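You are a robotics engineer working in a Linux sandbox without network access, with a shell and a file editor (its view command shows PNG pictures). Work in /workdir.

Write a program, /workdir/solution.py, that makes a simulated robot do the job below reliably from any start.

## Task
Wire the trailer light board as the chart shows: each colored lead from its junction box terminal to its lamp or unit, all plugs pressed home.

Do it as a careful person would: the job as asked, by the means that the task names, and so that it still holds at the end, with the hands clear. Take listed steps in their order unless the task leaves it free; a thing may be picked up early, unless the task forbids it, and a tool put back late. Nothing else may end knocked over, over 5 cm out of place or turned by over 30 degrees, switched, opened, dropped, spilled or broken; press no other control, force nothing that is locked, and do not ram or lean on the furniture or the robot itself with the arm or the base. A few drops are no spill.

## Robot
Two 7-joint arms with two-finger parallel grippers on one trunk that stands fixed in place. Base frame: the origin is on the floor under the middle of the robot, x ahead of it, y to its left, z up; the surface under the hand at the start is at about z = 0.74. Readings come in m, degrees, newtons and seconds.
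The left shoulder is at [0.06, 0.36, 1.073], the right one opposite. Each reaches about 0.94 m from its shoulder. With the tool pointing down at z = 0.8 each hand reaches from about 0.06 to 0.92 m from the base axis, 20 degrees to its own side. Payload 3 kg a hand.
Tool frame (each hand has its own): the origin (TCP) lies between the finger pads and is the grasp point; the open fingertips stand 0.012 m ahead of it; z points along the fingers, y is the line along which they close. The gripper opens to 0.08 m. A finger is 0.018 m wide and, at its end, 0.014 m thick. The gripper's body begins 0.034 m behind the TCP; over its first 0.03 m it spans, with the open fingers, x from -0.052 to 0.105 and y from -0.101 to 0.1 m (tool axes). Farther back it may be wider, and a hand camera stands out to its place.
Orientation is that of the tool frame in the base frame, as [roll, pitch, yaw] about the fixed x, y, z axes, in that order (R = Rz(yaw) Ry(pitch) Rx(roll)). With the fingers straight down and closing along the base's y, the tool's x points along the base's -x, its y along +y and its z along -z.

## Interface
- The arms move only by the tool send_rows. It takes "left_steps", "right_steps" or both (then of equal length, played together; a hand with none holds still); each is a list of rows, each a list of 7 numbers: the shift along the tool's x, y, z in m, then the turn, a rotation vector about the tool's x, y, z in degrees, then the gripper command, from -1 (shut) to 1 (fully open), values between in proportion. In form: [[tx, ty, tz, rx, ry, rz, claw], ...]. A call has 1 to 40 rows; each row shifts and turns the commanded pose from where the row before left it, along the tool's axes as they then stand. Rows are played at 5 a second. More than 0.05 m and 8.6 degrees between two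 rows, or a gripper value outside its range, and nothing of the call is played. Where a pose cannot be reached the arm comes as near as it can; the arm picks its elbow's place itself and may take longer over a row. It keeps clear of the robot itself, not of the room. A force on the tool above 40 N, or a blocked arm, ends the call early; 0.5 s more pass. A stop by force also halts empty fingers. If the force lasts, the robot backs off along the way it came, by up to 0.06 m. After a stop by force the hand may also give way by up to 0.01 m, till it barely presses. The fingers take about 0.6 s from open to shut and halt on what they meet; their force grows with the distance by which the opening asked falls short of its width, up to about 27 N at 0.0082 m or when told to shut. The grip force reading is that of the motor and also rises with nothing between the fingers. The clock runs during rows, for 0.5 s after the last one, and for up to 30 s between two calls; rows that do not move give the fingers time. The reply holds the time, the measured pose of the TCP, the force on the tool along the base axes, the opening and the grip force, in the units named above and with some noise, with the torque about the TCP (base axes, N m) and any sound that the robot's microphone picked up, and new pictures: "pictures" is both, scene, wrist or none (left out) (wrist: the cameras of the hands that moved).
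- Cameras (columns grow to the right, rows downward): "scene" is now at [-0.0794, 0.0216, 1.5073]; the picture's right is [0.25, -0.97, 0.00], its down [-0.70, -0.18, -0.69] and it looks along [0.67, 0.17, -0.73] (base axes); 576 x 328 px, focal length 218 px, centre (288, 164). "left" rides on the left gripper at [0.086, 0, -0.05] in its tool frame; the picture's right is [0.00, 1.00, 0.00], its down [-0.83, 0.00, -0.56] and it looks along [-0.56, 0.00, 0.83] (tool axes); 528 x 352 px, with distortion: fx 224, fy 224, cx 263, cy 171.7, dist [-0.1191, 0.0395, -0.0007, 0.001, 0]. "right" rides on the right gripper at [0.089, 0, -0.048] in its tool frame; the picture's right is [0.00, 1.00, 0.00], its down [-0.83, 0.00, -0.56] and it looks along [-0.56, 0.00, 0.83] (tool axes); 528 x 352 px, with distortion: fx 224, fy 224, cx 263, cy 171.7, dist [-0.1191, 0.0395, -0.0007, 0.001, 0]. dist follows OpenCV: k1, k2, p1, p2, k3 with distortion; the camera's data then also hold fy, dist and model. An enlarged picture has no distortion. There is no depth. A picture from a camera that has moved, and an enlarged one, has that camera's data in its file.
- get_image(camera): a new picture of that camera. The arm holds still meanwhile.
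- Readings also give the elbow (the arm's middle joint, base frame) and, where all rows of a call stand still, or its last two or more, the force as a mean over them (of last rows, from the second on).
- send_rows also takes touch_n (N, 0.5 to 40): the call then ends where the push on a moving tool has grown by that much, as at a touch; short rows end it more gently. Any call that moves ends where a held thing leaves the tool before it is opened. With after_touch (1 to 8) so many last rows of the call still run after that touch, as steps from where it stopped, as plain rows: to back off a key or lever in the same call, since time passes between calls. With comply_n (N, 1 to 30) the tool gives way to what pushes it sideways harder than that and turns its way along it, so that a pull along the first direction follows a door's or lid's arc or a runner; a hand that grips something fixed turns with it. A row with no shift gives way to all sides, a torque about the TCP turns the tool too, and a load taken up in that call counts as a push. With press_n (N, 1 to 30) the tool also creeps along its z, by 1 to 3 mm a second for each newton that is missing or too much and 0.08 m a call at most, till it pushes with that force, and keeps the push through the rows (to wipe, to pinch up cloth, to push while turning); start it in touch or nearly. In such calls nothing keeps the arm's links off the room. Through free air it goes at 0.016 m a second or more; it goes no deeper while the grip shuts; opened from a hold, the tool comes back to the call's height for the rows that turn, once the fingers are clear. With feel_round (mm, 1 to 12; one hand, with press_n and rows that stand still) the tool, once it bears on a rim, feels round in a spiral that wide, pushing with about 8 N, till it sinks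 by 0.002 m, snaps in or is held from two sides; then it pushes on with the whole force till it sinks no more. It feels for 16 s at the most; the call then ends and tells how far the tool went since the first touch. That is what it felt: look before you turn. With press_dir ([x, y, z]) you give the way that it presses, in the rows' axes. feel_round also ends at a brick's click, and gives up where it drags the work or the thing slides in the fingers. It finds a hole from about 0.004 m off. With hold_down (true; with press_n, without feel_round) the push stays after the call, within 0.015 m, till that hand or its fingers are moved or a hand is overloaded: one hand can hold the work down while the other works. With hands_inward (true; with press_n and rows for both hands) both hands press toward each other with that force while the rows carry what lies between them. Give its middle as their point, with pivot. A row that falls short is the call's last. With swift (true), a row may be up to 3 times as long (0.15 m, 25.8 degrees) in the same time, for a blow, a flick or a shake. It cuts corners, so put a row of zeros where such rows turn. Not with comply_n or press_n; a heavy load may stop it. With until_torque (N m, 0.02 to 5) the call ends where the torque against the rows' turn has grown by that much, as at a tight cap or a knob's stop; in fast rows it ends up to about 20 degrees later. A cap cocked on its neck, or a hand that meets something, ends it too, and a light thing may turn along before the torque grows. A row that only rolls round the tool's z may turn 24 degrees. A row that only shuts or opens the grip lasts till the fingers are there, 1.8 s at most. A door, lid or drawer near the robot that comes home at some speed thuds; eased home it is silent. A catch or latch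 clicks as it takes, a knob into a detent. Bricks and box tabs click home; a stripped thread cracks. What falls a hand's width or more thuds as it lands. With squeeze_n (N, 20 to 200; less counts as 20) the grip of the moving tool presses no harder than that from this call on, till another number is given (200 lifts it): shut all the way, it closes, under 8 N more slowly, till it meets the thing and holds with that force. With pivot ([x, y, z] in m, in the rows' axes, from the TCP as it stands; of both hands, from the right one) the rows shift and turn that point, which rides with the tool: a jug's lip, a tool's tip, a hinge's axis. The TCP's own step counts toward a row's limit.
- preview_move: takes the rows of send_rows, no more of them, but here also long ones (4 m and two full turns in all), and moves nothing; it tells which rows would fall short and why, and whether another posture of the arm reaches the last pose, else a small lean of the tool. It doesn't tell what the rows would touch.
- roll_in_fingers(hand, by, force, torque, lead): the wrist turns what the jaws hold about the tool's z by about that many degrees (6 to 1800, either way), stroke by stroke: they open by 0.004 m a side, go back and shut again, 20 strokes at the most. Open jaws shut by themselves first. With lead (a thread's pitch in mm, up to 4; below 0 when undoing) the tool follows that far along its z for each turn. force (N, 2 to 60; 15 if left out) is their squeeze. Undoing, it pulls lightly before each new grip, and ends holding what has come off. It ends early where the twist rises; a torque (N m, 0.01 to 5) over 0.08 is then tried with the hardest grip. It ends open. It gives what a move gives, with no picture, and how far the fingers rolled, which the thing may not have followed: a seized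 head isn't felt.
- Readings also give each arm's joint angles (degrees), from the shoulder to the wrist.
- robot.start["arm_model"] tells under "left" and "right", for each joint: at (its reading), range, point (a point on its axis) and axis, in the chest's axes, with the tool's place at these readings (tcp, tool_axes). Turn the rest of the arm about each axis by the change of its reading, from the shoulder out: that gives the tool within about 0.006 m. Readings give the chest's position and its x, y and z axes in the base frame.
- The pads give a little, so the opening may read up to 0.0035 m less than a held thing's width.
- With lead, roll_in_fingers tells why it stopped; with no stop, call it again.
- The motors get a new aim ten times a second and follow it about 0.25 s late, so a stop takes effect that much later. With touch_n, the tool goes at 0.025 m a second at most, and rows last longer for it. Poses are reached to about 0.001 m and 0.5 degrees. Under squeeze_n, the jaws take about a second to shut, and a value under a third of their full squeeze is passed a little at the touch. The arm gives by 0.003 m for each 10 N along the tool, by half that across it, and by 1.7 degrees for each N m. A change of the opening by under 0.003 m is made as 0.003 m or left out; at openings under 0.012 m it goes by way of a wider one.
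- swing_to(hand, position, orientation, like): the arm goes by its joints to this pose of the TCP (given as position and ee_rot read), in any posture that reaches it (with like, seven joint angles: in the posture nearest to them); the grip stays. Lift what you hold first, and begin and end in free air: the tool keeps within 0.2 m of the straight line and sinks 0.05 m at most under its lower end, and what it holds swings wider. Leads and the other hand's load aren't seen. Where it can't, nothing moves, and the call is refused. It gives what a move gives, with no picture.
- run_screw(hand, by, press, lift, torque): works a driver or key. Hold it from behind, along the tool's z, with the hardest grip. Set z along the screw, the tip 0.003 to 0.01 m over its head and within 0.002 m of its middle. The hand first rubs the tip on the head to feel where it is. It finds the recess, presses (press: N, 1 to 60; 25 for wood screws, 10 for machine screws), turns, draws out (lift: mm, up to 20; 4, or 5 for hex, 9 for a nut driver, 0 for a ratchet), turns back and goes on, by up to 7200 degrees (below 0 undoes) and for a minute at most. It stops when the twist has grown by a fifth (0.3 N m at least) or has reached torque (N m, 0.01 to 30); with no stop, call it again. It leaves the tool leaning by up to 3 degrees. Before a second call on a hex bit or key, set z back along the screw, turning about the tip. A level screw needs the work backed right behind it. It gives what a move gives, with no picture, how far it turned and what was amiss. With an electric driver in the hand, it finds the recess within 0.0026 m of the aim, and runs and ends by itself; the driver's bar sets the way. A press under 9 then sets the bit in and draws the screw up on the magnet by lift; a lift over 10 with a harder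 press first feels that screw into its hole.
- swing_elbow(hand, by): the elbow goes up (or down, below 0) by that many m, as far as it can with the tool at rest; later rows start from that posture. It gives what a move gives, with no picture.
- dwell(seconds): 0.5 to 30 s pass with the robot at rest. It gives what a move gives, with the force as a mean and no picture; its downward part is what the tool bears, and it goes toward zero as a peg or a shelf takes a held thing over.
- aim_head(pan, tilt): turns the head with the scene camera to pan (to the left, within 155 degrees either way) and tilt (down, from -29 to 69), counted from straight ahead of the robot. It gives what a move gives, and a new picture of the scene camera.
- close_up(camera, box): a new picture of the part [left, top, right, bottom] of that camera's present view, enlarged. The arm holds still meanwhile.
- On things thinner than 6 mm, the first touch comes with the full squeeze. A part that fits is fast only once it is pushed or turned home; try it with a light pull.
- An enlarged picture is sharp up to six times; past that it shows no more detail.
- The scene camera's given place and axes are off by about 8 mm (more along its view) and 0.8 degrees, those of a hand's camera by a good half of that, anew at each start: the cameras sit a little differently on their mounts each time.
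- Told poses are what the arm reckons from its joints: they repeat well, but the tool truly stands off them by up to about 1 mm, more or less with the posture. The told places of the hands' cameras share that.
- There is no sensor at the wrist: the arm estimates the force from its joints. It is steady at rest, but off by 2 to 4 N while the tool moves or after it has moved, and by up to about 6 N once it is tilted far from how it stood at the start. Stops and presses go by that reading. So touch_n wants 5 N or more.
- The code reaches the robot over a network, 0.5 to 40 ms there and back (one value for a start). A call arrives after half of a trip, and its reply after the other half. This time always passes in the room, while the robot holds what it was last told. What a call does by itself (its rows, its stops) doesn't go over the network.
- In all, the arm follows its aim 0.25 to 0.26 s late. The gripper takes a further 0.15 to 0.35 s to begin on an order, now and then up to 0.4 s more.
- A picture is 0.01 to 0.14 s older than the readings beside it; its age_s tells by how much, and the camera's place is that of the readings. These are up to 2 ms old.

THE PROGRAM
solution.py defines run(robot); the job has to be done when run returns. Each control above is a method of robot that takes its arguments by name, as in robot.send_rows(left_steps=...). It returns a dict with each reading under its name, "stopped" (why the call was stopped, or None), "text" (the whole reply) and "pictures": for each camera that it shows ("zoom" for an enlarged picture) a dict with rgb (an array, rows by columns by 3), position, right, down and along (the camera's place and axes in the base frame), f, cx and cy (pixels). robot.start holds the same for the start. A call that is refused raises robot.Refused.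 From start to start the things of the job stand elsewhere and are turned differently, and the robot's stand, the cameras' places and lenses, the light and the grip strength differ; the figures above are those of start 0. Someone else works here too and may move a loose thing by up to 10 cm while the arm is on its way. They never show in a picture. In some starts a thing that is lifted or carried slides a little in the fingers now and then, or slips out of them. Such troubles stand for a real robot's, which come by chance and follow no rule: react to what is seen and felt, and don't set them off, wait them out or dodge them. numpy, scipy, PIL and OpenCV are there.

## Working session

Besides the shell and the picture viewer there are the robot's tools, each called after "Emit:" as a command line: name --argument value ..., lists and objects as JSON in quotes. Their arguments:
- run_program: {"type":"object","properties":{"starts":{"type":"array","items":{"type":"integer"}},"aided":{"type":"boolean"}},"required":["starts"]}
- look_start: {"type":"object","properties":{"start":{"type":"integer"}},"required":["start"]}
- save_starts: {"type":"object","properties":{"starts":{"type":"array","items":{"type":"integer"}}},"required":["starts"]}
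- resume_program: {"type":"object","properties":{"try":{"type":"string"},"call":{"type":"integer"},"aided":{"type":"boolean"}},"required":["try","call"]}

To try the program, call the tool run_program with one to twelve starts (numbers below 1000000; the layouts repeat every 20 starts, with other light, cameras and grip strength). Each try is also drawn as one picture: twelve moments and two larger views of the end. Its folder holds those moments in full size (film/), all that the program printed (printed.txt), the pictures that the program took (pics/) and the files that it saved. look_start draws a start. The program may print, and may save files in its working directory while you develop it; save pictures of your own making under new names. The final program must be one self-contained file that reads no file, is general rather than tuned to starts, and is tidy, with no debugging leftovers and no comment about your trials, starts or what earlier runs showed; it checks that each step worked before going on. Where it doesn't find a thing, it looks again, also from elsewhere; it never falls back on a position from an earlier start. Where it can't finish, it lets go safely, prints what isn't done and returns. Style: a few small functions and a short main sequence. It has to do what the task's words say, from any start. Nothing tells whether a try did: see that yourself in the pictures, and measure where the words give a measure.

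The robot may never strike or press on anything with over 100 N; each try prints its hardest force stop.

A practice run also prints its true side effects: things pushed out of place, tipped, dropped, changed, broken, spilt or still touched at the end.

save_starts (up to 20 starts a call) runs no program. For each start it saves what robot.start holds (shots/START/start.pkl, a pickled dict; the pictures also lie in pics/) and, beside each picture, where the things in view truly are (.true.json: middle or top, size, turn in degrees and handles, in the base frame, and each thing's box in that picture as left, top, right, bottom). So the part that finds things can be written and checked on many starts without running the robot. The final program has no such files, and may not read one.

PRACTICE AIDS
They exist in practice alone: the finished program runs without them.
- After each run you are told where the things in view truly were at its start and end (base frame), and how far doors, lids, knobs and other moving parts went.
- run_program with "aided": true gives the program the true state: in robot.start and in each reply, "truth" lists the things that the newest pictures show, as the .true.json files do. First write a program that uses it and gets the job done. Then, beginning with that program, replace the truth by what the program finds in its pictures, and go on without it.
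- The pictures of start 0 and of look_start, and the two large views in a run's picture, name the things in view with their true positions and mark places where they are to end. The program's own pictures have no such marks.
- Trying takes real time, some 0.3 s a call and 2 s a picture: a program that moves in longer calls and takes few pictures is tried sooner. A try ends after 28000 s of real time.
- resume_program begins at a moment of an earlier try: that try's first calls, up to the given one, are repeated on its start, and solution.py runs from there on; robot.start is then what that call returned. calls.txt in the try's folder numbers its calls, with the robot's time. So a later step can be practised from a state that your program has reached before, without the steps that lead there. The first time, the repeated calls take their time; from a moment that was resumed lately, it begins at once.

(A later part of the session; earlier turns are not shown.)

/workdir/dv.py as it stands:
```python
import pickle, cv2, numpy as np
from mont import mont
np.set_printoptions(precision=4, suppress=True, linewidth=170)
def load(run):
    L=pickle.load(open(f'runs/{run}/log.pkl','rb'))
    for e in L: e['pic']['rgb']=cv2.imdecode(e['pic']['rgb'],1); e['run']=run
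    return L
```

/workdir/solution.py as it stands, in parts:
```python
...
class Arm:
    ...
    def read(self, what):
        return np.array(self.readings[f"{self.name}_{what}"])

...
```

```bash
cd /workdir; cat src/c_plug.py src/d_job.py
```

```text
# Colours against the wood: logarithms of red to green and of blue to green, and a share of the brightness.
TINTS = {
    "white": [(-0.21, 0.40, 0.12)], "blue": [(-0.66, 0.95, -0.02)],
    "purple": [(0.17, 1.16, 0.03)], "green": [(-1.0, -0.16, -0.07)],
    "brown": [(0.12, 0.16, -0.05), (0.17, 0.07, -0.09), (0.06, 0.24, 0), (0.22, 0.02, -0.14)],
    "yellow": [(-0.13, -0.47, 0.04), (-0.20, -0.23, 0.08), (-0.06, -0.75, -0.01)],
    "wood": [(0, 0, 0), (0.05, -0.1, -0.12), (-0.02, 0.13, -0.08), (0.04, -0.06, -0.07), (-0.01, 0.08, -0.07)],
    "other": [(-0.22, 0.5, -0.25), (0.65, -0.1, -0.1)],
}
# A plug's parts as (start, end, radius at the start, radius at the end), measured back from its tip.
PIN, BODY, RELIEF = (0, 0.009, 0.0027, 0.0027), (0.009, 0.038, 0.007, 0.007), (0.038, 0.048, 0.0043, 0.0027)
MIDDLE = 0.0235


class Patch:
    """A square of the table as seen from above: each point's colour, and its distance from bulky things."""
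    PITCH = 0.0015

    def __init__(self, views, centre, half):
        self.points, total, seen = grid(centre, half, self.PITCH), 0, 0
        for view in views:
            red, green, blue = view.rgb.transpose(2, 0, 1)
            wood = np.median(view.rgb[(red > 1.3 * blue) & (green > 1.15 * blue)], axis=0)
            r, g, b = np.log((view.sample(self.points) + 10) / (wood + 10)).transpose(2, 0, 1)
            total, seen = total + np.nan_to_num(np.dstack([r - g, b - g, 0.1 * (r + g + b)])), seen + np.isfinite(r)
        tint = total / np.maximum(seen, 1)[..., None]
        gaps = [np.linalg.norm(tint[:, :, None] - samples, axis=3).min(2) for samples in TINTS.values()]
        self.names = np.array(list(TINTS))[np.argmin(gaps, axis=0)]
        self.wood = np.float32(self.names == "wood")
        self.room = self.PITCH * cv2.distanceTransform(np.uint8(cv2.blur(self.wood, (31, 31)) > 0.25), cv2.DIST_L2, 5)

    def index(self, points):
        cells = ((points - self.points[0, 0])[..., :2] / self.PITCH).round().astype(int)
        return tuple(np.clip(cells, 0, len(self.points) - 1).T)

    def plugs(self, colour):
        """Plugs as (score, middle, direction), best first: a body on bare wood with a cord at its rear."""
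        near, directions = grid(np.zeros(3), 0.039, self.PITCH), turn("z", np.arange(0, 360, 12)).apply(AHEAD)
        own, scores = np.float32(self.names == colour), []
        for direction in directions:
            along, across = near @ direction, abs(near @ np.cross(UP, direction))
            rim = (abs(along - 0.006) < 0.021) & (across < 0.014) & ((along > 0.023) | (across > 0.01))
            parts = ((own, (abs(along) < 0.014) & (across < 0.0062)), (self.wood, rim),
                     (own, (abs(along + 0.027) < 0.008) & (across < 0.003)),
                     (own, (abs(along - 0.027) < 0.008) & (across < 0.003)))
            body, around, cord, front = (cv2.filter2D(mask, -1, np.float32(part / part.sum())) for mask, part in parts)
            scores.append(body ** 2 * around * np.clip(0.3 + cord - front, 0, 1))
        best, which, found = np.max(scores, axis=0) * (self.room > 0.025), np.argmax(scores, axis=0), []
        while best.max() > 0.25:
            peak = np.unravel_index(best.argmax(), best.shape)
            found.append((best[peak], self.points[peak], directions[which[peak]]))
            best[np.linalg.norm(self.points - self.points[peak], axis=2) < 0.05] = 0
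        return found

    def foreign(self, colour):
        """Where something else than the wood and the lead of this colour shows."""
        return ndimage.binary_opening(~np.isin(self.names, ("wood", colour)), np.ones((2, 2)))

    def covered(self, colour, point):
        """Whether the lead that is followed from this point goes out of sight before its other end."""
        pieces = ndimage.label(self.names == colour, np.ones((3, 3)))[0]
        return np.linalg.norm(self.points[pieces == pieces[self.index(point)]] - point, axis=1).max() < 0.22


def outline(view, middle, axis):
    """A plug's outline in the picture, as curves: the sides of body and relief, the body's rims and the tip."""
    ray, tip = unit(middle - view.position), middle + MIDDLE * axis
    side = unit(np.cross(axis, ray))
    bulge = np.cross(axis, side) * np.sign(ray @ axis)
    t = np.linspace(0.08, 0.92, 16)[:, None]
    cos, sin = np.cos(np.pi * t), np.sin(np.pi * t)
    curves = [tip - (start + (end - start) * t) * axis + sign * (first + (last - first) * t) * side
              for start, end, first, last in (BODY, RELIEF) for sign in (1, -1)]
    curves += [tip - back * axis + BODY[2] * (cos * side + sign * sin * bulge)
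               for back, sign in ((BODY[0], 1), (BODY[1], -1))]
    curves.append(tip + PIN[2] * (cos * side + sin * np.cross(ray, side) * np.sign(np.cross(ray, side) @ axis) - axis))
    return view.project(np.array(curves))


def edge_strength(view, blur):
    """A function that tells how well the picture's edges follow the outline of a plug, from 0 to 1."""
    smooth = cv2.GaussianBlur(np.log(view.rgb + 20), None, blur)
    slopes = [cv2.Sobel(smooth, -1, dx, 1 - dx, scale=blur / 8) for dx in (1, 0)]

    def strength(middle, axis):
        curves = outline(view, middle, axis)
        along = np.gradient(curves, axis=1)
        along /= np.linalg.norm(along, axis=2, keepdims=True)
        dx, dy = (cv2.remap(slope, np.float32(curves), None, cv2.INTER_LINEAR) for slope in slopes)
        across = np.linalg.norm(dx * along[..., 1:] - dy * along[..., :1], axis=2)
        return np.average((across / (across + 0.1)).mean(1), weights=[2, 2, 0.5, 0.5, 1.5, 1, 0.5])

    return strength


def fit_plug(view, middle, direction):
    """Middle and direction of a lying plug, refined by fitting its outline to the picture."""
    def place(x):
        return middle + np.r_[x[:2], 0] / 1000, turn("z", x[2]).apply(direction)

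    rough, fine, fits = edge_strength(view, 2.5), edge_strength(view, 1.0), []
    tries = product(range(-3, 4), range(-3, 4), range(-12, 13, 4))
    for x in sorted(tries, key=lambda x: -rough(*place(x)))[:4]:
        for strength, reach in ((rough, 0.8), (fine, 0.3)):
            x = minimize(lambda x: -strength(*place(x)), x, method="Nelder-Mead", options={
                "initial_simplex": x + reach * np.r_[np.zeros((1, 3)), np.diag([1, 1, 3])], "xatol": 0.03}).x
        fits.append(place(x))
    return max(fits, key=lambda fit: fine(*fit))


LEAN = 12  # degrees by which the inserter's hand leans back from an upright plug
GIVER_TIP = np.array([0.011, 0, 0.0067])
INSERTER_TIP = turn("y", LEAN).apply([0, 0, 0.032]) + [0, 0, 0.005]
STIFFNESS, DRIFT = 3200, 0.000125  # N per m along the tool; m that the hand gives outward per N
RETREAT = np.array([[-0.035, 0, 0.025], [-0.05, 0, 0.12]])  # takes the fingers out of a cord that loops behind them
SEARCH = ((0, 0), (0, 0), (2, 0), (-2, 0), (0, 0), (0, 2), (0, -2), (4, 0), (-4, 0), (0, 0), (6, 0), (-6, 0))  # mm


def presenting(giver):
    return facing(giver.outward, -45)


class Grasp:
    """A way for one hand to take a lying plug by its sides; with flip -1 the camera is over the cord."""

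    def __init__(self, arm, colour, middle, direction, flip=1):
        self.arm, self.colour, self.middle, self.direction, self.flip = arm, colour, middle, direction, flip
        point, upright = middle + (MIDDLE - GIVER_TIP[0]) * direction, frame(-UP, flip * direction)
        self.lean = np.radians(np.clip(300 * (arm.stretch(point, upright) - 0.7), 0, 12))
        self.rot = Rotation.from_rotvec(self.lean * unit(np.cross(point - arm.shoulder, UP))) * upright
        self.place = point - self.rot.apply(UP) * (GIVER_TIP[2] + 0.012 * self.lean)
        self.twist = abs(arm.angles(self.rot)[3] + 65 * arm.side)
        self.hand = self.place + self.rot.apply([(0.1, 0, 0), (-0.03, 0, 0), (0, 0.09, 0), (0, -0.09, 0)])

    @property
    def direct(self):
        """Whether the plug can be passed on as it is, to a hand that reaches its sockets easily or best."""
        own, other = (max(arm.stretch(arm.board.sockets[name] + 0.03 * UP, facing(0, -LEAN)) - easy
                          for name, easy in zip(CHART[self.colour], (0.66, 0.695)))
                      for arm in (self.arm, self.arm.other))
        return self.flip == 1 and self.lean < 0.05 and other < max(own, 0)

    def cost(self, patch, others):
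        """Grows with things under the fingers, near the hand or in the strip, and with awkwardness for the arm."""
        arm, fingers = self.arm, list(product(np.linspace(-0.011, 0.011, 12), np.linspace(-0.028, 0.028, 29), [0]))
        clutter = patch.foreign(self.colour)[patch.index(self.place + self.rot.apply(fingers))].mean()
        crowding = np.clip(1 - patch.room[patch.index(self.hand)] / 0.05, 0, 1).sum()
        blocked = any(x < arm.board.strip + 0.09 and -0.28 < y * arm.side < 0.08 for x, y, _ in others)
        strain = [60 * (arm.stretch(self.place, self.rot) - 0.7), (self.twist - 125) / 15,
                  20 * (-0.14 - self.middle[1] * arm.side)]
        return (12 * clutter + 3 * crowding + 1.5 * blocked + np.maximum(strain, 0).sum() + self.lean
                + 0.3 * (not self.direct))


def find_board(robot, arms):
    for pan, tilt in ((10, 46), (-5, 40), (25, 40)):
        robot.aim_head(pan=pan, tilt=tilt)
        view = View(robot.close_up(camera="scene", box=[0, 0, 576, 328])["pictures"]["zoom"])
        for arm in arms:
            try:
                if not arm.board:
                    survey(arm, np.r_[arm.other.board.middle if arm.other.board else spot_board(view), 0])
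            except Trouble as trouble:
                print(trouble)
            arm.park()
        if all(arm.board for arm in arms):
            return
    raise Trouble("the board was not found")


def scan(arm, yaw):
    """The arm's half of the table."""
    centre = np.r_[arm.board.middle[:2] + [-0.02, 0.32 * arm.side], arm.board.level]
    arm.gap = 0.08
    aim_camera(arm, centre, facing(yaw * arm.outward, 8), 0.53)
    views = [look(arm, centre + [x, y, 0], 0.16) for x in (-0.15, 0.15) for y in (-0.16, 0.16)]
    arm.park()
    return Patch(views, centre, 0.345)


def choose_grasp(arms, colours, tried):
    """The next plug to take. A lead that was begun goes first; then easy ones that lie on top, in the order given."""
    for yaw in (0, 0.7, -0.3):
        patches, options = [scan(arm, yaw) for arm in arms], []
        plugs = [(colour, patch, *plug) for colour in colours for patch in patches for plug in patch.plugs(colour)]
        for (colour, patch, score, middle, direction), arm, flip in product(plugs, arms, (1, -1)):
            grasp = Grasp(arm, colour, middle, direction, flip)
            others = [plug[3] for plug in plugs if plug[0] != colour and plug[2] > 0.5]
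            repeats = sum(old.colour == colour and np.linalg.norm(old.middle - middle) < 0.02 for old in tried)
            cost = grasp.cost(patch, others) + 2 * (1 - score) ** 2 + 0.4 * repeats
            begun = bool(tried) and tried[-1].colour == colour
            options.append(((max(cost, 1) - 2 * begun, patch.covered(colour, middle), colours.index(colour), cost),
                            grasp))
        if options:
            return min(options, key=lambda option: option[0])[1]
    return None


def sight_plug(arm, colour, centre, radius):
    """Middle and direction of the plug that lies near the centre."""
    view = look(arm, centre, radius)
    plugs = Patch([view], centre, radius).plugs(colour)
    if not plugs:
        raise Trouble(f"the {colour} plug is not where it was expected")
    return fit_plug(view, *max(plugs, key=lambda plug: plug[0] - 0.5 * np.linalg.norm(plug[1] - centre) / radius)[1:])


def pick(plan):
    """Looks closely at the plug and grips it. Returns the grasp as it turned out."""
    arm, colour = plan.arm, plan.colour
    arm.go((plan.place + 0.08 * UP, plan.rot), gap=0.024, rest=2, loose=True)
    middle, direction = sight_plug(arm, colour, plan.middle, 0.055)
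    if np.linalg.norm(middle - plan.middle) > 0.025 or abs(direction @ plan.direction) < 0.8:
        raise Trouble(f"the {colour} plug lies otherwise than it seemed")
    grasp = Grasp(arm, colour, middle, direction, plan.flip * np.sign(direction @ plan.direction))
    with suppress(Trouble):
        arm.go((grasp.place - 0.04 * grasp.rot.apply(UP), grasp.rot), (grasp.place, grasp.rot), step=0.004, rest=1,
               touch_n=10)
    if np.linalg.norm(arm.pose[0] - grasp.place) > 0.004:
        raise Trouble(f"the fingers did not get down to the {colour} plug")
    arm.grip(0)
    if not arm.holds:
        raise Trouble(f"the {colour} plug was not gripped")
    arm.tip = GIVER_TIP * [grasp.flip, 1, 1]
    return grasp


def hoist(arm):
    """Lifts a lead by one plug till it hangs free, and brings it over the strip."""
    (x, y, z), rot = arm.pose
    strip, height = arm.board.strip, min(z + 0.29, arm.board.level + 0.4)
    arm.go((np.array([x + np.clip(strip - x, -0.05, 0.05), y, height]), rot), (np.array([strip, y, height]), rot),
           step=0.015, loose=True)


def lay(arm, tilt):
    """Draws the hanging lead along the strip so that it trails out straight."""
    x, way, low = arm.board.strip - 0.03, arm.side * np.sign(arm.tip[0]), arm.board.level + arm.tip[2] + 0.004
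    rot = facing(arm.outward, tilt)
    path = [(np.array([x, y * way, low + z]), rot) for y, z in ((-0.02, 0.17), (0.12, 0.04), (0.24, 0.01), (0.22, 0))]
    arm.go((np.array([x, -0.06 * way, arm.board.level + 0.28]), rot))
    arm.go(*path[:2], step=0.025)
    arm.go(*path[2:], step=0.005, touch_n=10)


def take_free_end(holder, colour, tilt):
    """One hand lays its lead out, and the other picks up the plug at the free end."""
    arm, board = holder.other, holder.other.board
    arm.go((np.array([board.strip, 0.36 * arm.side, 1.0]), facing(arm.outward)))
    lay(holder, tilt)
    centre = np.array([board.strip, 0.02 * holder.side, board.level])
    aim_camera(arm, centre, facing(arm.outward), 0.27)
    grasp = Grasp(arm, colour, *sight_plug(arm, colour, centre, 0.13))
    clearance = np.min((holder.pose[0] - grasp.hand)[:, 1] * holder.side)
    if clearance < 0.08 or grasp.twist > 145 or pick(grasp).flip != 1:
        raise Trouble(f"the free {colour} plug lies askew")


def straighten(arm, colour):
    """Pulls the kinks out of a lead with both hands, and leaves it lying in the strip."""
    hoist(arm)
    take_free_end(arm, colour, 0)
    hands, x, low = (arm, arm.other), arm.board.strip - 0.02, arm.board.level + GIVER_TIP[2] + 0.004
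    move({hand: [(hand.pose[0] + 0.05 * UP, hand.pose[1]),
                 (np.array([x, 0.13 * hand.side, low + 0.05]), facing(hand.outward))] for hand in hands}, step=0.015)
    with suppress(Trouble):
        arm.shift(0.06 * arm.side * LEFT, step=0.0015, touch_n=6)
    move({hand: [(np.r_[hand.pose[0][:2], low] - 0.003 * hand.side * LEFT, hand.pose[1])] for hand in hands},
         step=0.005, touch_n=10)
    for hand in hands:
        hand.grip(0.026)


def hand_over(giver, place):
    """The giver presents its plug at the place, and the other hand takes it by the rear."""
    inserter = giver.other
    giver.go((place, presenting(giver)), step=0.03, rest=2)
    p, rot = giver.pose
    hold = frame(rot.apply(AHEAD), -AHEAD) * turn("y", -LEAN)
    meet = p + rot.apply(GIVER_TIP) - hold.apply(INSERTER_TIP)
    inserter.go((meet + hold.apply([0.05, 0, -0.07]), hold), gap=0.036, rest=2)
    inserter.go((meet + hold.apply([0.04, 0, -0.008]), hold), (meet, hold), step=0.015, rest=2)
    inserter.grip(0)
    if not inserter.holds:
        inserter.grip(0.036)
        raise Trouble("the plug was not taken over")
    tip = giver.pose[0] + giver.pose[1].apply(GIVER_TIP)
    inserter.tip = inserter.pose[1].inv().apply(tip - inserter.pose[0]) * [1, 0, 1]
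    giver.grip(0.034)
    giver.go((p + rot.apply([0.02, 0, -0.05]), rot), (p + [0, 0.25 * giver.side, 0.06], facing(giver.outward, -20)))


def carry(giver, socket):
    """Both hands carry the lead to the socket, the giver keeping its end out of the way."""
    inserter = giver.other
    rot, beside = facing(inserter.outward, -LEAN), np.array([-0.04, 0.12 * giver.side, 0.02])
    way = [np.r_[p[:2], socket[2] + 0.18] for p in (inserter.pose[0], socket)]
    move({inserter: [(p, rot) for p in way + [socket + 0.07 * UP]],
          giver: [(p + beside, presenting(giver)) for p in way + [socket + 0.11 * UP]]}, step=0.03)


def press(arm, aim, rot):
    """Presses straight down by small steps, then eases off. Tells whether the plug snapped home."""
    unloaded, outward = arm.read("ft_force"), unit((aim - arm.shoulder) * [1, 1, 0])
    arm.go((aim + 0.001 * UP, rot), step=0.006, rest=2, loose=True)
    aim, touch, snapped = aim.copy(), None, False
    for _ in range(18):
        force, height = arm.read("ft_force") - unloaded, arm.pose[0][2]
        if touch is None and force[2] > 4:
            touch = height
        sunk = 0 if touch is None else touch - height
        if snapped or force[2] > (28 if sunk > 0.0008 else 13) or sunk > 0.011 or aim[2] - height > 0.016:
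            break
        if sunk > 0.0008:
            aim[:2] += (force[:2] - np.clip(force[:2], -3, 3)) / (2 * STIFFNESS)
        more = min(6, 31 - force[2]) * (UP / STIFFNESS + DRIFT * outward * (touch is not None))
        arm.go((np.r_[aim[:2], height] - more, rot), rest=2, loose=True)
        snapped = "snap" in arm.readings["text"]
    load = (arm.read("ft_force") - unloaded)[2]
    arm.shift(load * (UP / STIFFNESS + DRIFT * outward), rest=2, loose=True)
    return snapped


def insert(arm, name, yaw, plugged):
    """Presses the held plug home and opens the hand.

    Further tries feel round the socket, each coming from another side in case a cord got under the plug.
    """
    rot = facing(yaw, -LEAN)
    for number, (x, y) in enumerate(SEARCH):
        aim = arm.board.sockets[name] - rot.apply(arm.tip) + facing(yaw).apply([x, y, 0]) / 1000
        aside = facing(yaw + 90 * number).apply([0.012 * bool(number), 0, 0])
        arm.go(*[(aim + by, rot) for by in (aside + 0.035 * UP, aside + 0.014 * UP, 0.012 * UP)], step=0.012, rest=2)
        if not arm.holds:
            break
        plugged[name] = False
        if press(arm, aim, rot):
            plugged[name] = True
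            arm.grip(0.026)
            return
        arm.go((aim + 0.05 * UP, rot), step=0.008, loose=True)
        del plugged[name]
    raise Trouble(f"the plug did not go home in {name}")


def retreat(arm):
    p, rot = arm.pose
    arm.go(*[(p + by, rot) for by in RETREAT], step=0.012)


def wire(giver, colour, plugged):
    """Wires the lead that the giver has picked up. If a plug is heard to pop meanwhile, both ends count as loose."""
    inserter, (terminal, lamp) = giver.other, CHART[colour]
    first, second = inserter.board.sockets[terminal], inserter.board.sockets[lamp]
    giver.pops = inserter.pops = 0
    hoist(giver)
    hand_over(giver, np.array([giver.board.strip, 0.06 * giver.side, giver.board.level + 0.275]))
    take_free_end(inserter, colour, -LEAN)
    carry(giver, first)
    insert(inserter, terminal, inserter.outward, plugged)
    p, rot = inserter.pose
    inserter.go((p + 0.1 * UP, rot), (first + [-0.1, 0.13 * inserter.side, 0.2], rot), step=0.025)
    hand_over(giver, first + [-0.09, 0.05 * giver.side, 0.14])
    giver.park()
    rot = facing(0, -LEAN)
    inserter.go(((first + second) / 2 + 0.15 * UP, rot), (second + 0.1 * UP, rot), step=0.025)
    insert(inserter, lamp, 0, plugged)
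    retreat(inserter)
    if giver.pops or inserter.pops:
        plugged[terminal] = plugged[lamp] = False


def mend(arms, colour, plugged):
    """Pulls out a plug of a half-wired lead, and presses it in anew if the lead's other end is in a socket too."""
    (name, *other_end), rot = sorted(plugged.keys() & CHART[colour], key=plugged.get), facing(0, -LEAN)
    arm = min(arms, key=lambda arm: arm.stretch(arm.board.sockets[name], rot))
    seat = arm.board.sockets[name] - PIN[1] * UP - rot.apply(INSERTER_TIP)
    arm.go((seat + RETREAT[1] + 0.08 * UP, rot), gap=0.028, rest=2)
    arm.go(*[(seat + by, rot) for by in (RETREAT[1], RETREAT[0], 0)], step=0.005, rest=2, touch_n=10)
    arm.grip(0)
    if arm.read("opening") < 0.0105:
        del plugged[name]
    if not arm.holds:
        raise Trouble(f"no plug was gripped in {name}")
    arm.tip, plugged[name] = INSERTER_TIP, False
    arm.shift(0.025 * UP, step=0.002, rest=2, loose=True)
    del plugged[name]
    if other_end:
        insert(arm, name, 0, plugged)
        retreat(arm)


def clear_hands(arms, tethered=False):
    """Lets go and parks both hands. A lead that is held and not plugged in is first laid in the strip."""
    for arm in sorted(arms, key=lambda arm: (arm.holds, -arm.pose[0][2])):
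        with suppress(Trouble):
            if arm.holds and not (tethered or arm.other.holds):
                hoist(arm)
                lay(arm, 50 * (arm.tip[2] > 0.02))  # tilted, so that an upright plug's cord drops clear of the fingers
        with suppress(Trouble):
            if arm.gap < 0.026:
                arm.grip(0.05 if arm.holds else 0.026)
            if arm.pose[0][2] < 1.03:
                p, rot = arm.pose
                arm.go(*[(p + rot.apply(by), rot) for by in ([0.035, 0, -0.025], [0.05, 0, -0.1])], step=0.015, loose=True)
        with suppress(Trouble):
            arm.park()


def empty_sockets(arms):
    """The sockets whose holes show from any of three sides."""
    arm = min(arms, key=lambda arm: arm.stretch(arm.board.middle, DOWN))
    empty = set()
    for yaw, tilt in ((0, 0), (-0.3, 20), (0.8, 10)):
        aim_camera(arm, arm.board.middle, facing(yaw * arm.outward, tilt), 0.3)
        holes = find_holes(look(arm, arm.board.middle, 0.14), arm.board.middle, 0.15)
        empty |= {name for name, place in arm.board.sockets.items()
                  if np.any(np.linalg.norm(holes - place, axis=1) < 0.0025)}
    arm.park()
    return empty


def unwired(plugged):
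    return [colour for colour, names in CHART.items() if not all(map(plugged.get, names))]


def take_turn(grasp, bent, plugged):
    """Picks a lead up and wires it, or straightens it if it was handled before, or just keeps hold of it."""
    grasp.arm.go((np.r_[grasp.place[:2], 1.0], grasp.rot), loose=True)
    grasp = pick(grasp)
    if grasp.colour in bent and grasp.flip == 1:
        straighten(grasp.arm, grasp.colour)
        bent.remove(grasp.colour)
    elif grasp.direct:
        bent.add(grasp.colour)
        wire(grasp.arm, grasp.colour, plugged)


def wire_all(arms, plugged):
    """Goes round after round, each ending with empty hands and a look at the sockets."""
    tried, bent = [], set()
    for _ in range(40):
        half_wired = [colour for colour in unwired(plugged) if plugged.keys() & CHART[colour]]
        try:
            if half_wired:
                mend(arms, half_wired[0], plugged)
            elif unwired(plugged) and (grasp := choose_grasp(arms, unwired(plugged), tried)):
                tried.append(grasp)
                take_turn(grasp, bent, plugged)
            else:
                return
        except Trouble as trouble:
            print(trouble)
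        clear_hands(arms, tethered=any(plugged.get(name) for colour in unwired(plugged) for name in CHART[colour]))
        for name in empty_sockets(arms):
            plugged.pop(name, None)


def run(robot):
    readings = dict(robot.start)
    plugged = {}  # the sockets that hold a plug, and whether it was heard to snap home
    arms = left, right = [Arm(robot, readings, name) for name in ("left", "right")]
    left.other, right.other = right, left
    try:
        clear_hands(arms)
        find_board(robot, arms)
        wire_all(arms, plugged)
    except (Trouble, robot.Refused) as trouble:
        print(trouble)
        clear_hands(arms, tethered=True)
    if unwired(plugged):
        print("Not wired:", ", ".join(unwired(plugged)))
```

```bash
cd /workdir; cat src/z_dev.py; cat ev.py pr.py t_pics.py lg.py; python3 ev.py 022_start97 300 1000 | cut -c1-200 | head -150
```

```text
# ---------------- development wrapper ----------------
import pickle, time
np.set_printoptions(precision=1, suppress=True, linewidth=220)
LOG=[]; NOTES=open('log.txt','w'); ST=dict(t=0,calls=0,col=None,truth=[],arms=None)
def note(*a): print('%.0f #%d'%(ST['t'],ST['calls']),*a,file=NOTES,flush=True)
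_print=print
def say(*a): _print('%.0f #%d'%(ST['t'],ST['calls']),*a); note('SAY',*a)
def extras(r):
    return [l for l in r['text'].split('\n') if not l.startswith(('left_','right_','time_s','chest','head','stops so','left joints allow','right joints allow','picture','truth'))]
class Spy:
    def __init__(s,r): s.r=r; s.start=r.start; s.Refused=r.Refused
    def __getattr__(s,name):
        def f(**k):
            r=getattr(s.r,name)(**k); ST['calls']+=1; ST['t']=r.get('time_s',ST['t'])
            if name=='close_up': ST['truth']=r.get('truth',[])
            if name in('send_rows','swing_to'):
                e=[x for x in extras(r) if x!='heard: snap']
                if any('pop' in x for x in e): say('POP')
                if e and name=='send_rows' or r['stopped']: note('  !',name,r['stopped'],e)
                for h in('left','right'):
                    if np.linalg.norm(r[h+'_ft_force'])>9 and not ST.get('pressing'): note('  ! force',h,np.array(r[h+'_ft_force']),np.array(r[h+'_position'])*1000)
            return r
        return f
def logged(fn,show=lambda *a:''):
    def f(*a,**k):
        note(fn.__name__,show(*a))
        try: return fn(*a,**k)
        except Trouble as e: note('  TROUBLE in',fn.__name__,e); raise
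    return f
_look=look
def look(arm,point,radius,tag=None):
    v=_look(arm,point,radius); p,rot=arm.pose
    pic=dict(v.picture); pic['rgb']=cv2.imencode('.png',np.array(pic['rgb']))[1]
    LOG.append(dict(tag=tag or ST.get('tag'),arm=arm.name,pic=pic,offset=arm.camera_offset,p=p,rot=rot.as_matrix(),truth=ST['truth'],point=np.array(point),radius=radius,col=ST['col'],t=ST['t']))
    return v
def tplug(near):
    T=[t for t in ST['truth'] if t['name']==ST['col']+' plug']
    if not T: return None
    t=min(T,key=lambda t:np.linalg.norm(np.array(t['centre'])-near))
    return np.array(t['centre']),turn('z',t['yaw']).apply(LEFT),t['tilt']
_sight=sight_plug
def sight_plug(arm,colour,centre,radius):
    ST['tag']='near' if radius<0.08 else 'laid'
    c,d=_sight(arm,colour,centre,radius); t=tplug(c)
    note('  seen',ST['tag'],c*1000,'dir %.0f'%np.degrees(np.arctan2(d[1],d[0])),'' if not t else ('err along/across/z',np.array([(c-t[0])@d,(c-t[0])@np.cross(UP,d),(c-t[0])[2]])*1000,'ang %.0f tilt %d'%(np.degrees(np.arcsin(np.cross(t[1],d)[2]*np.sign(t[1]@d))),t[2])))
    return c,d
_scan=scan
def scan(arm,yaw): ST['tag']='scan'; return _scan(arm,yaw)
_survey=survey
def survey(arm,b):
    ST['tag']='survey'; _survey(arm,b); note('board',arm.name,b[:2]*1000,arm.board.middle*1000,arm.camera_offset*1000)
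_choose=choose_grasp
def choose_grasp(*a):
    pickle.dump(LOG,open('log.pkl','wb')); g=_choose(*a)
    if not g: return g
    ST['col']=g.colour; note('=====',g.colour,g.arm.name,(g.middle-g.arm.board.middle)*1000,'flip',g.flip,'lean %.0f'%np.degrees(g.lean),'direct' if g.direct else 'relay')
    return g
_wire=wire
def wire(g,colour,seated):
    _wire(g,colour,seated); ST.setdefault('done',[]).append(colour[:2]+':'+g.other.name[0])
    look(g.other,g.other.board.sockets[CHART[colour][1]]+0.02*UP,0.06,'after')
_empty=empty_sockets
def empty_sockets(arms):
    ST['tag']='inspect'; e=_empty(arms); s=set(ST.get('seated',()))
    note('inspect: hidden',set(SOCKETS)-e-s)
    if e&s: say('came out:',e&s)
    return e
_press=press; _move=move
def move(routes,**kw):
    try: _move(routes,**kw)
    finally:
        for a,poses in routes.items():
            if ST.get('pressing'):
                aim,f0,tr=ST['pressing']; tr.append('%s%s%s'%((a.pose[0]-aim)*1000,(a.read('ft_force')-f0).round().astype(int),'SNAP' if 'snap' in a.readings['text'] else ''))
            elif poses and np.linalg.norm(a.pose[0]-poses[-1][0])>0.008: note('  ! short',a.name,(a.pose[0]-poses[-1][0])*1000,a.read('joint angles'))
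def press(arm,aim,rot):
    if ST.pop('first',0):
        tip=arm.pose[0]+arm.pose[1].apply(arm.tip)
        look(arm,tip+0.012*UP,0.035,'held'); t=tplug(tip+0.024*UP)
        note('  held: tip-nominal',(arm.tip-INSERTER_TIP)*1000,'' if not t else ('true centre off (tool x,y; up)',np.r_[rot.inv().apply((t[0]-tip)*[1,1,0])[:2],t[0][2]-tip[2]-0.024]*1000,'tilt',t[2]),'open',arm.read('opening')*1000,'grip',arm.read('grip_force'))
    ST['pressing']=(aim,arm.read('ft_force'),[])
    try: ok=_press(arm,aim,rot); ST.setdefault('tries',[]).append('+' if ok else '-'); return ok
    finally: note('  press',' '.join(ST.pop('pressing')[2]).replace('  ',' ').replace('[ ','['))
_insert=insert
def insert(arm,name,yaw,plugged):
    note('insert',arm.name,name); ST['first']=1
    _insert(arm,name,yaw,plugged)
for n in 'pick hoist lay hand_over take_free_end carry mend straighten clear_hands'.split(): globals()[n]=logged(globals()[n])
_all=wire_all
def wire_all(arms,plugged): ST['seated']=plugged; _all(arms,plugged)
_run=run
def run(robot):
    global print
    print=lambda *a,**k: _print(*a,**k) if 'file' in k else say(*a)
    try: _run(Spy(robot))
    finally:
        pickle.dump(LOG,open('log.pkl','wb')); say(' '.join(ST.get('done',[])),''.join(ST.get('tries',[])),'cpu %.0f'%time.process_time())
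    robot.close_up(camera='scene',box=[200,66,420,191])
import sys,re
run=sys.argv[1]; t0,t1=(float(x) for x in (sys.argv[2:4] or (0,1e9)))
for l in open(f'runs/{run}/log.txt'):
    t=float(l.split()[0])
    if not t0<=t<=t1: continue
    if not re.search('=====|seen|SAY|short|! force|hidden {|mend|! send',l): continue
    l=re.sub(r"\('err along/across/z', array\(",'',l.strip()); l=re.sub(r"\), 'ang (\S+) tilt (\d+)'\)",r' t\2',l)
    l=re.sub(r'(\d)\.\d?(?=[ ,\]])',r'\1',l); l=re.sub(r' +',' ',l).replace('[ ','[').replace(' ]',']').replace(',','')
    l=l.replace('a move was stopped: stopped in','STOP').replace('the force on the tool ','').replace('changed by as much as was asked','touch').replace('; the commanded','|').split('|')[0].replace('(the readings are from after the stop)','')
    if '! send' in l and 'stopped in' in l: continue
    print(l[:150])
import sys,re
run=sys.argv[1]; t0,t1=map(float,sys.argv[2:4])
for l in open(f'runs/{run}/log.txt'):
    if t0<=float(l.split()[0])<=t1 and re.search(' press | held:|insert |INJECT',l):
        if ' press ' in l:
            S=re.findall(r'\[([^\]]*)\]\[([^\]]*)\](SNAP)?',l)
            print(l.split()[0],' '.join('%s:%s%s'%(p.split()[2],','.join(f.split()),s) for p,f,s in S[:-1]))
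        else: print(re.sub(' +',' ',l.strip()).replace("('true centre off (tool x,y; up)', array","true")[:130])
import sys
from dv import *
# usage: RUN:t[:tag] ...
ims=[]; C={}
for a in sys.argv[1:]:
    run,t,*tag=a.split(':'); run=run if '_' in run else '020_start'+run
    L=C[run]=C.get(run) or load(run)
    e=min([e for e in L if e['tag'] in (tag or ('near','laid'))],key=lambda e:abs(e['t']-float(t)))
    I=e['pic']['rgb'][:,:,::-1].copy(); cv2.putText(I,'%s %s %d'%(run[-2:],e['tag'],e['t']),(4,24),0,0.8,(0,0,255),2); ims.append(I)
mont(ims,'view/a.png',4,0.7)
import sys,re,glob,numpy as np
for d in sorted(glob.glob(f'runs/{sys.argv[1]}_*')):
    L=open(d+'/log.txt').read().split('\n'); F=[]
    print('##',d)
    for l in L:
        if ' press ' in l:
            f=[int(m.split()[-1]) for m in re.findall(r'\]\[([^\]]*)\]',l)]
            F.append(max(f))
            if 'SNAP' not in l: print(re.sub(r' +',' ',l)[:400])
        elif ' held: ' in l:
            m=re.search(r'array\(\[(.*?)\]\), .tilt., (\d+)\) open (\S+) grip (\S+)',l)
            if m:
                v=[float(x) for x in m[1].split(',')]
                if 2<max(map(abs,v))<20 or int(m[2])>3: print(l[:9],'held off',v,'tilt',m[2])
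            g=l.split()[-1]
        elif 'seen' in l:
            m=re.search(r'array\(\[(.*?)\]\), .ang (\S+) tilt (\d+)',l)
            if m and 'near' in l:
                v=[float(x) for x in m[1].split(',')]
                if 2.5<max(map(abs,v))<20 or 30<int(m[3])<80: print(l[:9],'seen err',v,m[2],m[3])
        elif '!' in l or 'SAY' in l: print(re.sub(r' +',' ',l)[:230])
    print('forces',F,'grip',g)
316 #150 SAY POP
316 #150 ! send_rows None ['heard: pop']
372 #182 ===== brown left [-285 99 -35] flip 1 lean 0 relay
393 #185 seen near [469 228 745] dir 7 [0 -0 -1] t90
423 #194 seen laid [588 54 745] dir 15 [1 -6 -1] t90
423 #194 SAY the free brown plug lies askew
482 #227 ===== brown left [-282 68 -35] flip 1 lean 0 relay
502 #230 seen near [473 199 745] dir 45 [0 0 -1] t90
531 #239 seen laid [582 49 745] dir 5 [-1 -7 -1] t90
535 #241 seen near [582 57 745] dir 8 [-0 0 -1] t90
553 #245 ! short left [1 -24 0] [11 17 11 143 -11 19 -57]
597 #276 ===== brown right [-269 7 -35] flip 1 lean 0 direct
617 #279 seen near [487 133 745] dir 95 [-1 0 -1] t88
677 #313 ===== brown right [-278 -159 -35] flip 1 lean 0 direct
696 #316 seen near [475 -27 745] dir -63 [0 -0 -1] t90
739 #331 seen laid [532 40 745] dir -114 [1 2 -7] t60
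742 #333 seen near [532 47 745] dir -118 [-4 0 -7] t60
783 #355 ! force left [-11 -0 1] [660 79 934]
783 #355 ! force right [14 4 -2] [669 57 920]
784 #356 ! force left [-8 -3 6] [661 79 936]
784 #356 ! force right [12 5 -5] [668 58 917]
809 #370 ! short left [-1 -0 -8] [21 52 -8 72 5 44 13]
898 #432 SAY br:l ++------+ cpu 97
```

```bash
cd /workdir; python3 ev.py 022_start97 0 300; python3 pr.py 022_start97 0 1000; python3 t_pics.py 022_start97:393:near 022_start97:423:laid 022_start97:502:near 022_start97:531:laid 022_start97:617:near 022_start97:696:near 022_start97:739:laid 022_start97:742:near 022_start97:800:held 022_start97:880:after
```

```text
41 #25 ! send_rows None ['right hand out of reach approached as far as the arm can: row 6 (row 6: the arm is stretched; short by 0.016 m and 6 degrees
41 #25 ! short right [-29 -6 -7] [30 68 20 29 -22 86 3]
43 #27 ! send_rows None ['right hand out of reach approached as far as the arm can: row 3 (row 3: the arm is stretched; short by 0.005 m and 3 degrees
43 #27 ! short right [-32 14 11] [32 68 10 29 -11 84 -16]
62 #44 ===== brown left [37 491 -35] flip 1 lean 1 relay
81 #47 seen near [792 622 745] dir 100 [-0 -0 -1] t90
146 #81 ===== brown right [-288 -186 -35] flip 1 lean 0 direct
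166 #84 seen near [466 -54 745] dir -93 [0 -0 -1] t90
209 #99 seen laid [548 68 745] dir -110 [0 0 -2] t86
211 #101 seen near [549 67 745] dir -108 [1 1 -2] t86
268 #128 SAY INJECT drop lamp left
269 #129 ! send_rows None ['heard: thud']
273 #131 SAY the plug did not go home in LICENSE LAMP
297 #145 mend
224 #104 insert left TAIL
225 #106 held: tip-nominal [-0.1 0. 0.3] true([-0.5, -0.3, 1.5]), 'tilt', 1) open 13.100000000000001 grip 30.4
238 1.9:0,0,0 -0.5:-2,0,0 -1.9:-3,2,2 -2.4:-1,3,3 -3.5:0,2,5 -4.:0,2,6 -4.9:0,3,8 -5.9:1,1,9 -6.7:2,1,9 -8.7:3,-1,9SNAP
268 #128 SAY INJECT drop lamp left
271 #130 insert left LICENSE LAMP
754 #336 insert left TAIL
756 #338 held: tip-nominal [ 0.3 0. -0.3] true([-0.8, -0. , 1.1]), 'tilt', 0) open 12.7 grip 29.8
770 1.:1,0,0 -0.7:0,0,0 -1.9:-3,0,3 -3.1:-4,1,5 -3.4:-1,-3,6 -4.1:-2,-1,8 -4.6:-2,-3,10 -5.2:-1,-2,12 -5.5:-2,-1,13 -7.4:1,-2,14 -8.7:1,-2,14SNAP
798 #361 insert left LICENSE LAMP
800 #363 held: tip-nominal [-5.2 0. 3.3] true([-1.6, 1.6, -5.2]), 'tilt', 9) open 12.5 grip 29.6
807 5.8:0,3,7 5.8:1,2,9 5.8:1,1,12 5.8:2,1,13 5.8:0,1,15
817 5.7:0,1,6 5.7:1,2,8 5.8:1,2,11 5.8:1,3,14
826 5.5:0,0,5 5.7:1,0,8 5.7:0,0,10 5.7:-1,0,14
836 5.4:-1,0,7 5.5:0,2,10 5.4:-1,1,11 5.4:0,2,14
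846 5.4:1,-1,5 5.4:0,0,9 5.3:0,0,11 5.6:1,2,13
857 5.2:-2,0,6 5.5:1,-1,8 5.4:1,0,11 5.4:1,0,12 5.4:0,1,15
871 5.:-1,0,7 1.4:0,1,3 1.3:-1,2,6 1.1:1,2,8 0.1:0,2,9 -0.6:-1,2,12 -1.3:-3,4,14 -2.9:0,5,16SNAP
```

View /workdir/view/a.png

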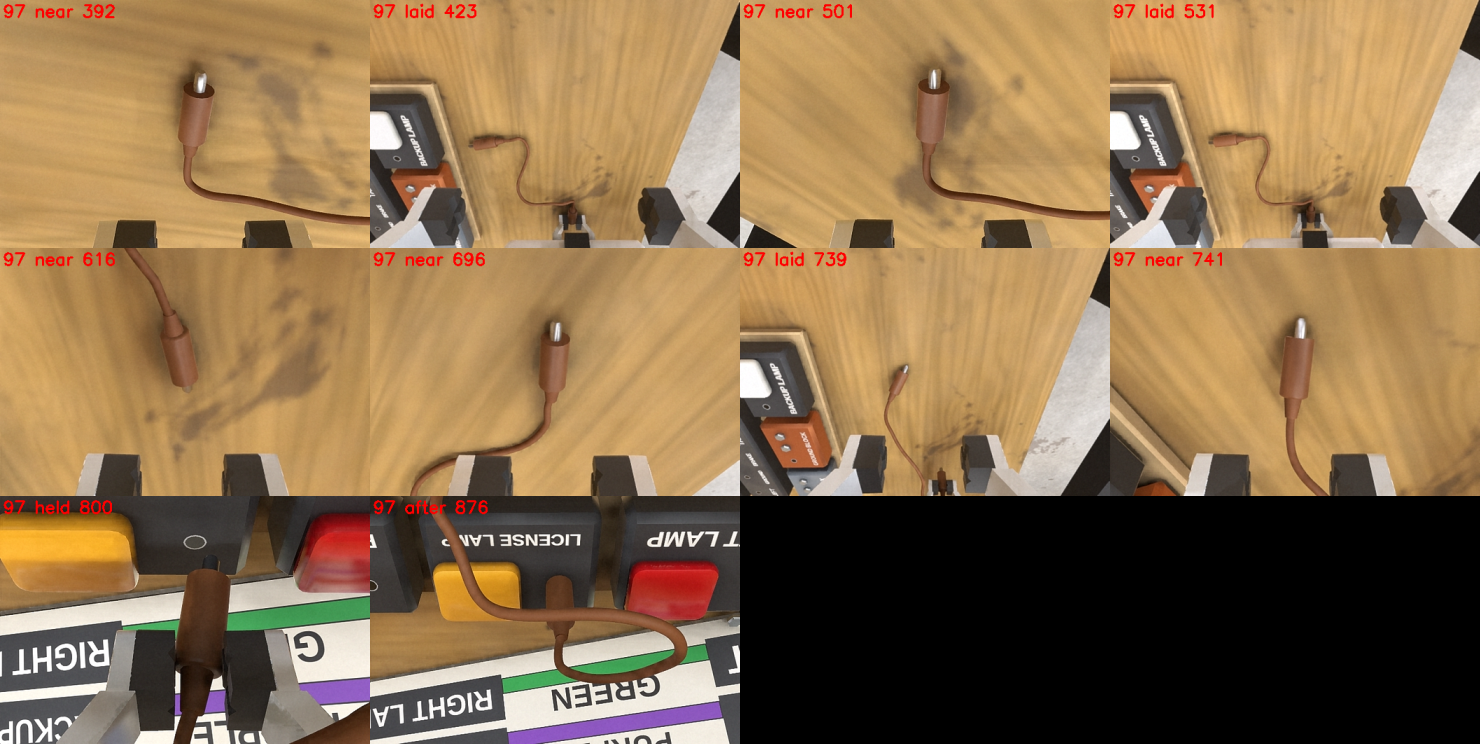

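```bash
cd /workdir; cat mk.sh; ./mk.sh; grep -c INJECT solution.py; python3 -c "import ast;ast.parse(open('solution.py').read())"; cp -r src old/src_023
```

```text
#!/bin/bash
cd /workdir
cat src/a_motion.py src/b_see.py src/c_plug.py src/d_job.py > lib.py
if [ "$1" = final ]; then cp lib.py solution.py; else cat lib.py src/z_dev.py $1 > solution.py; fi
python3 -m pyflakes solution.py 2>/dev/null; python3 -c "import ast;ast.parse(open('solution.py').read())"; wc -l lib.py
734 lib.py
0
```

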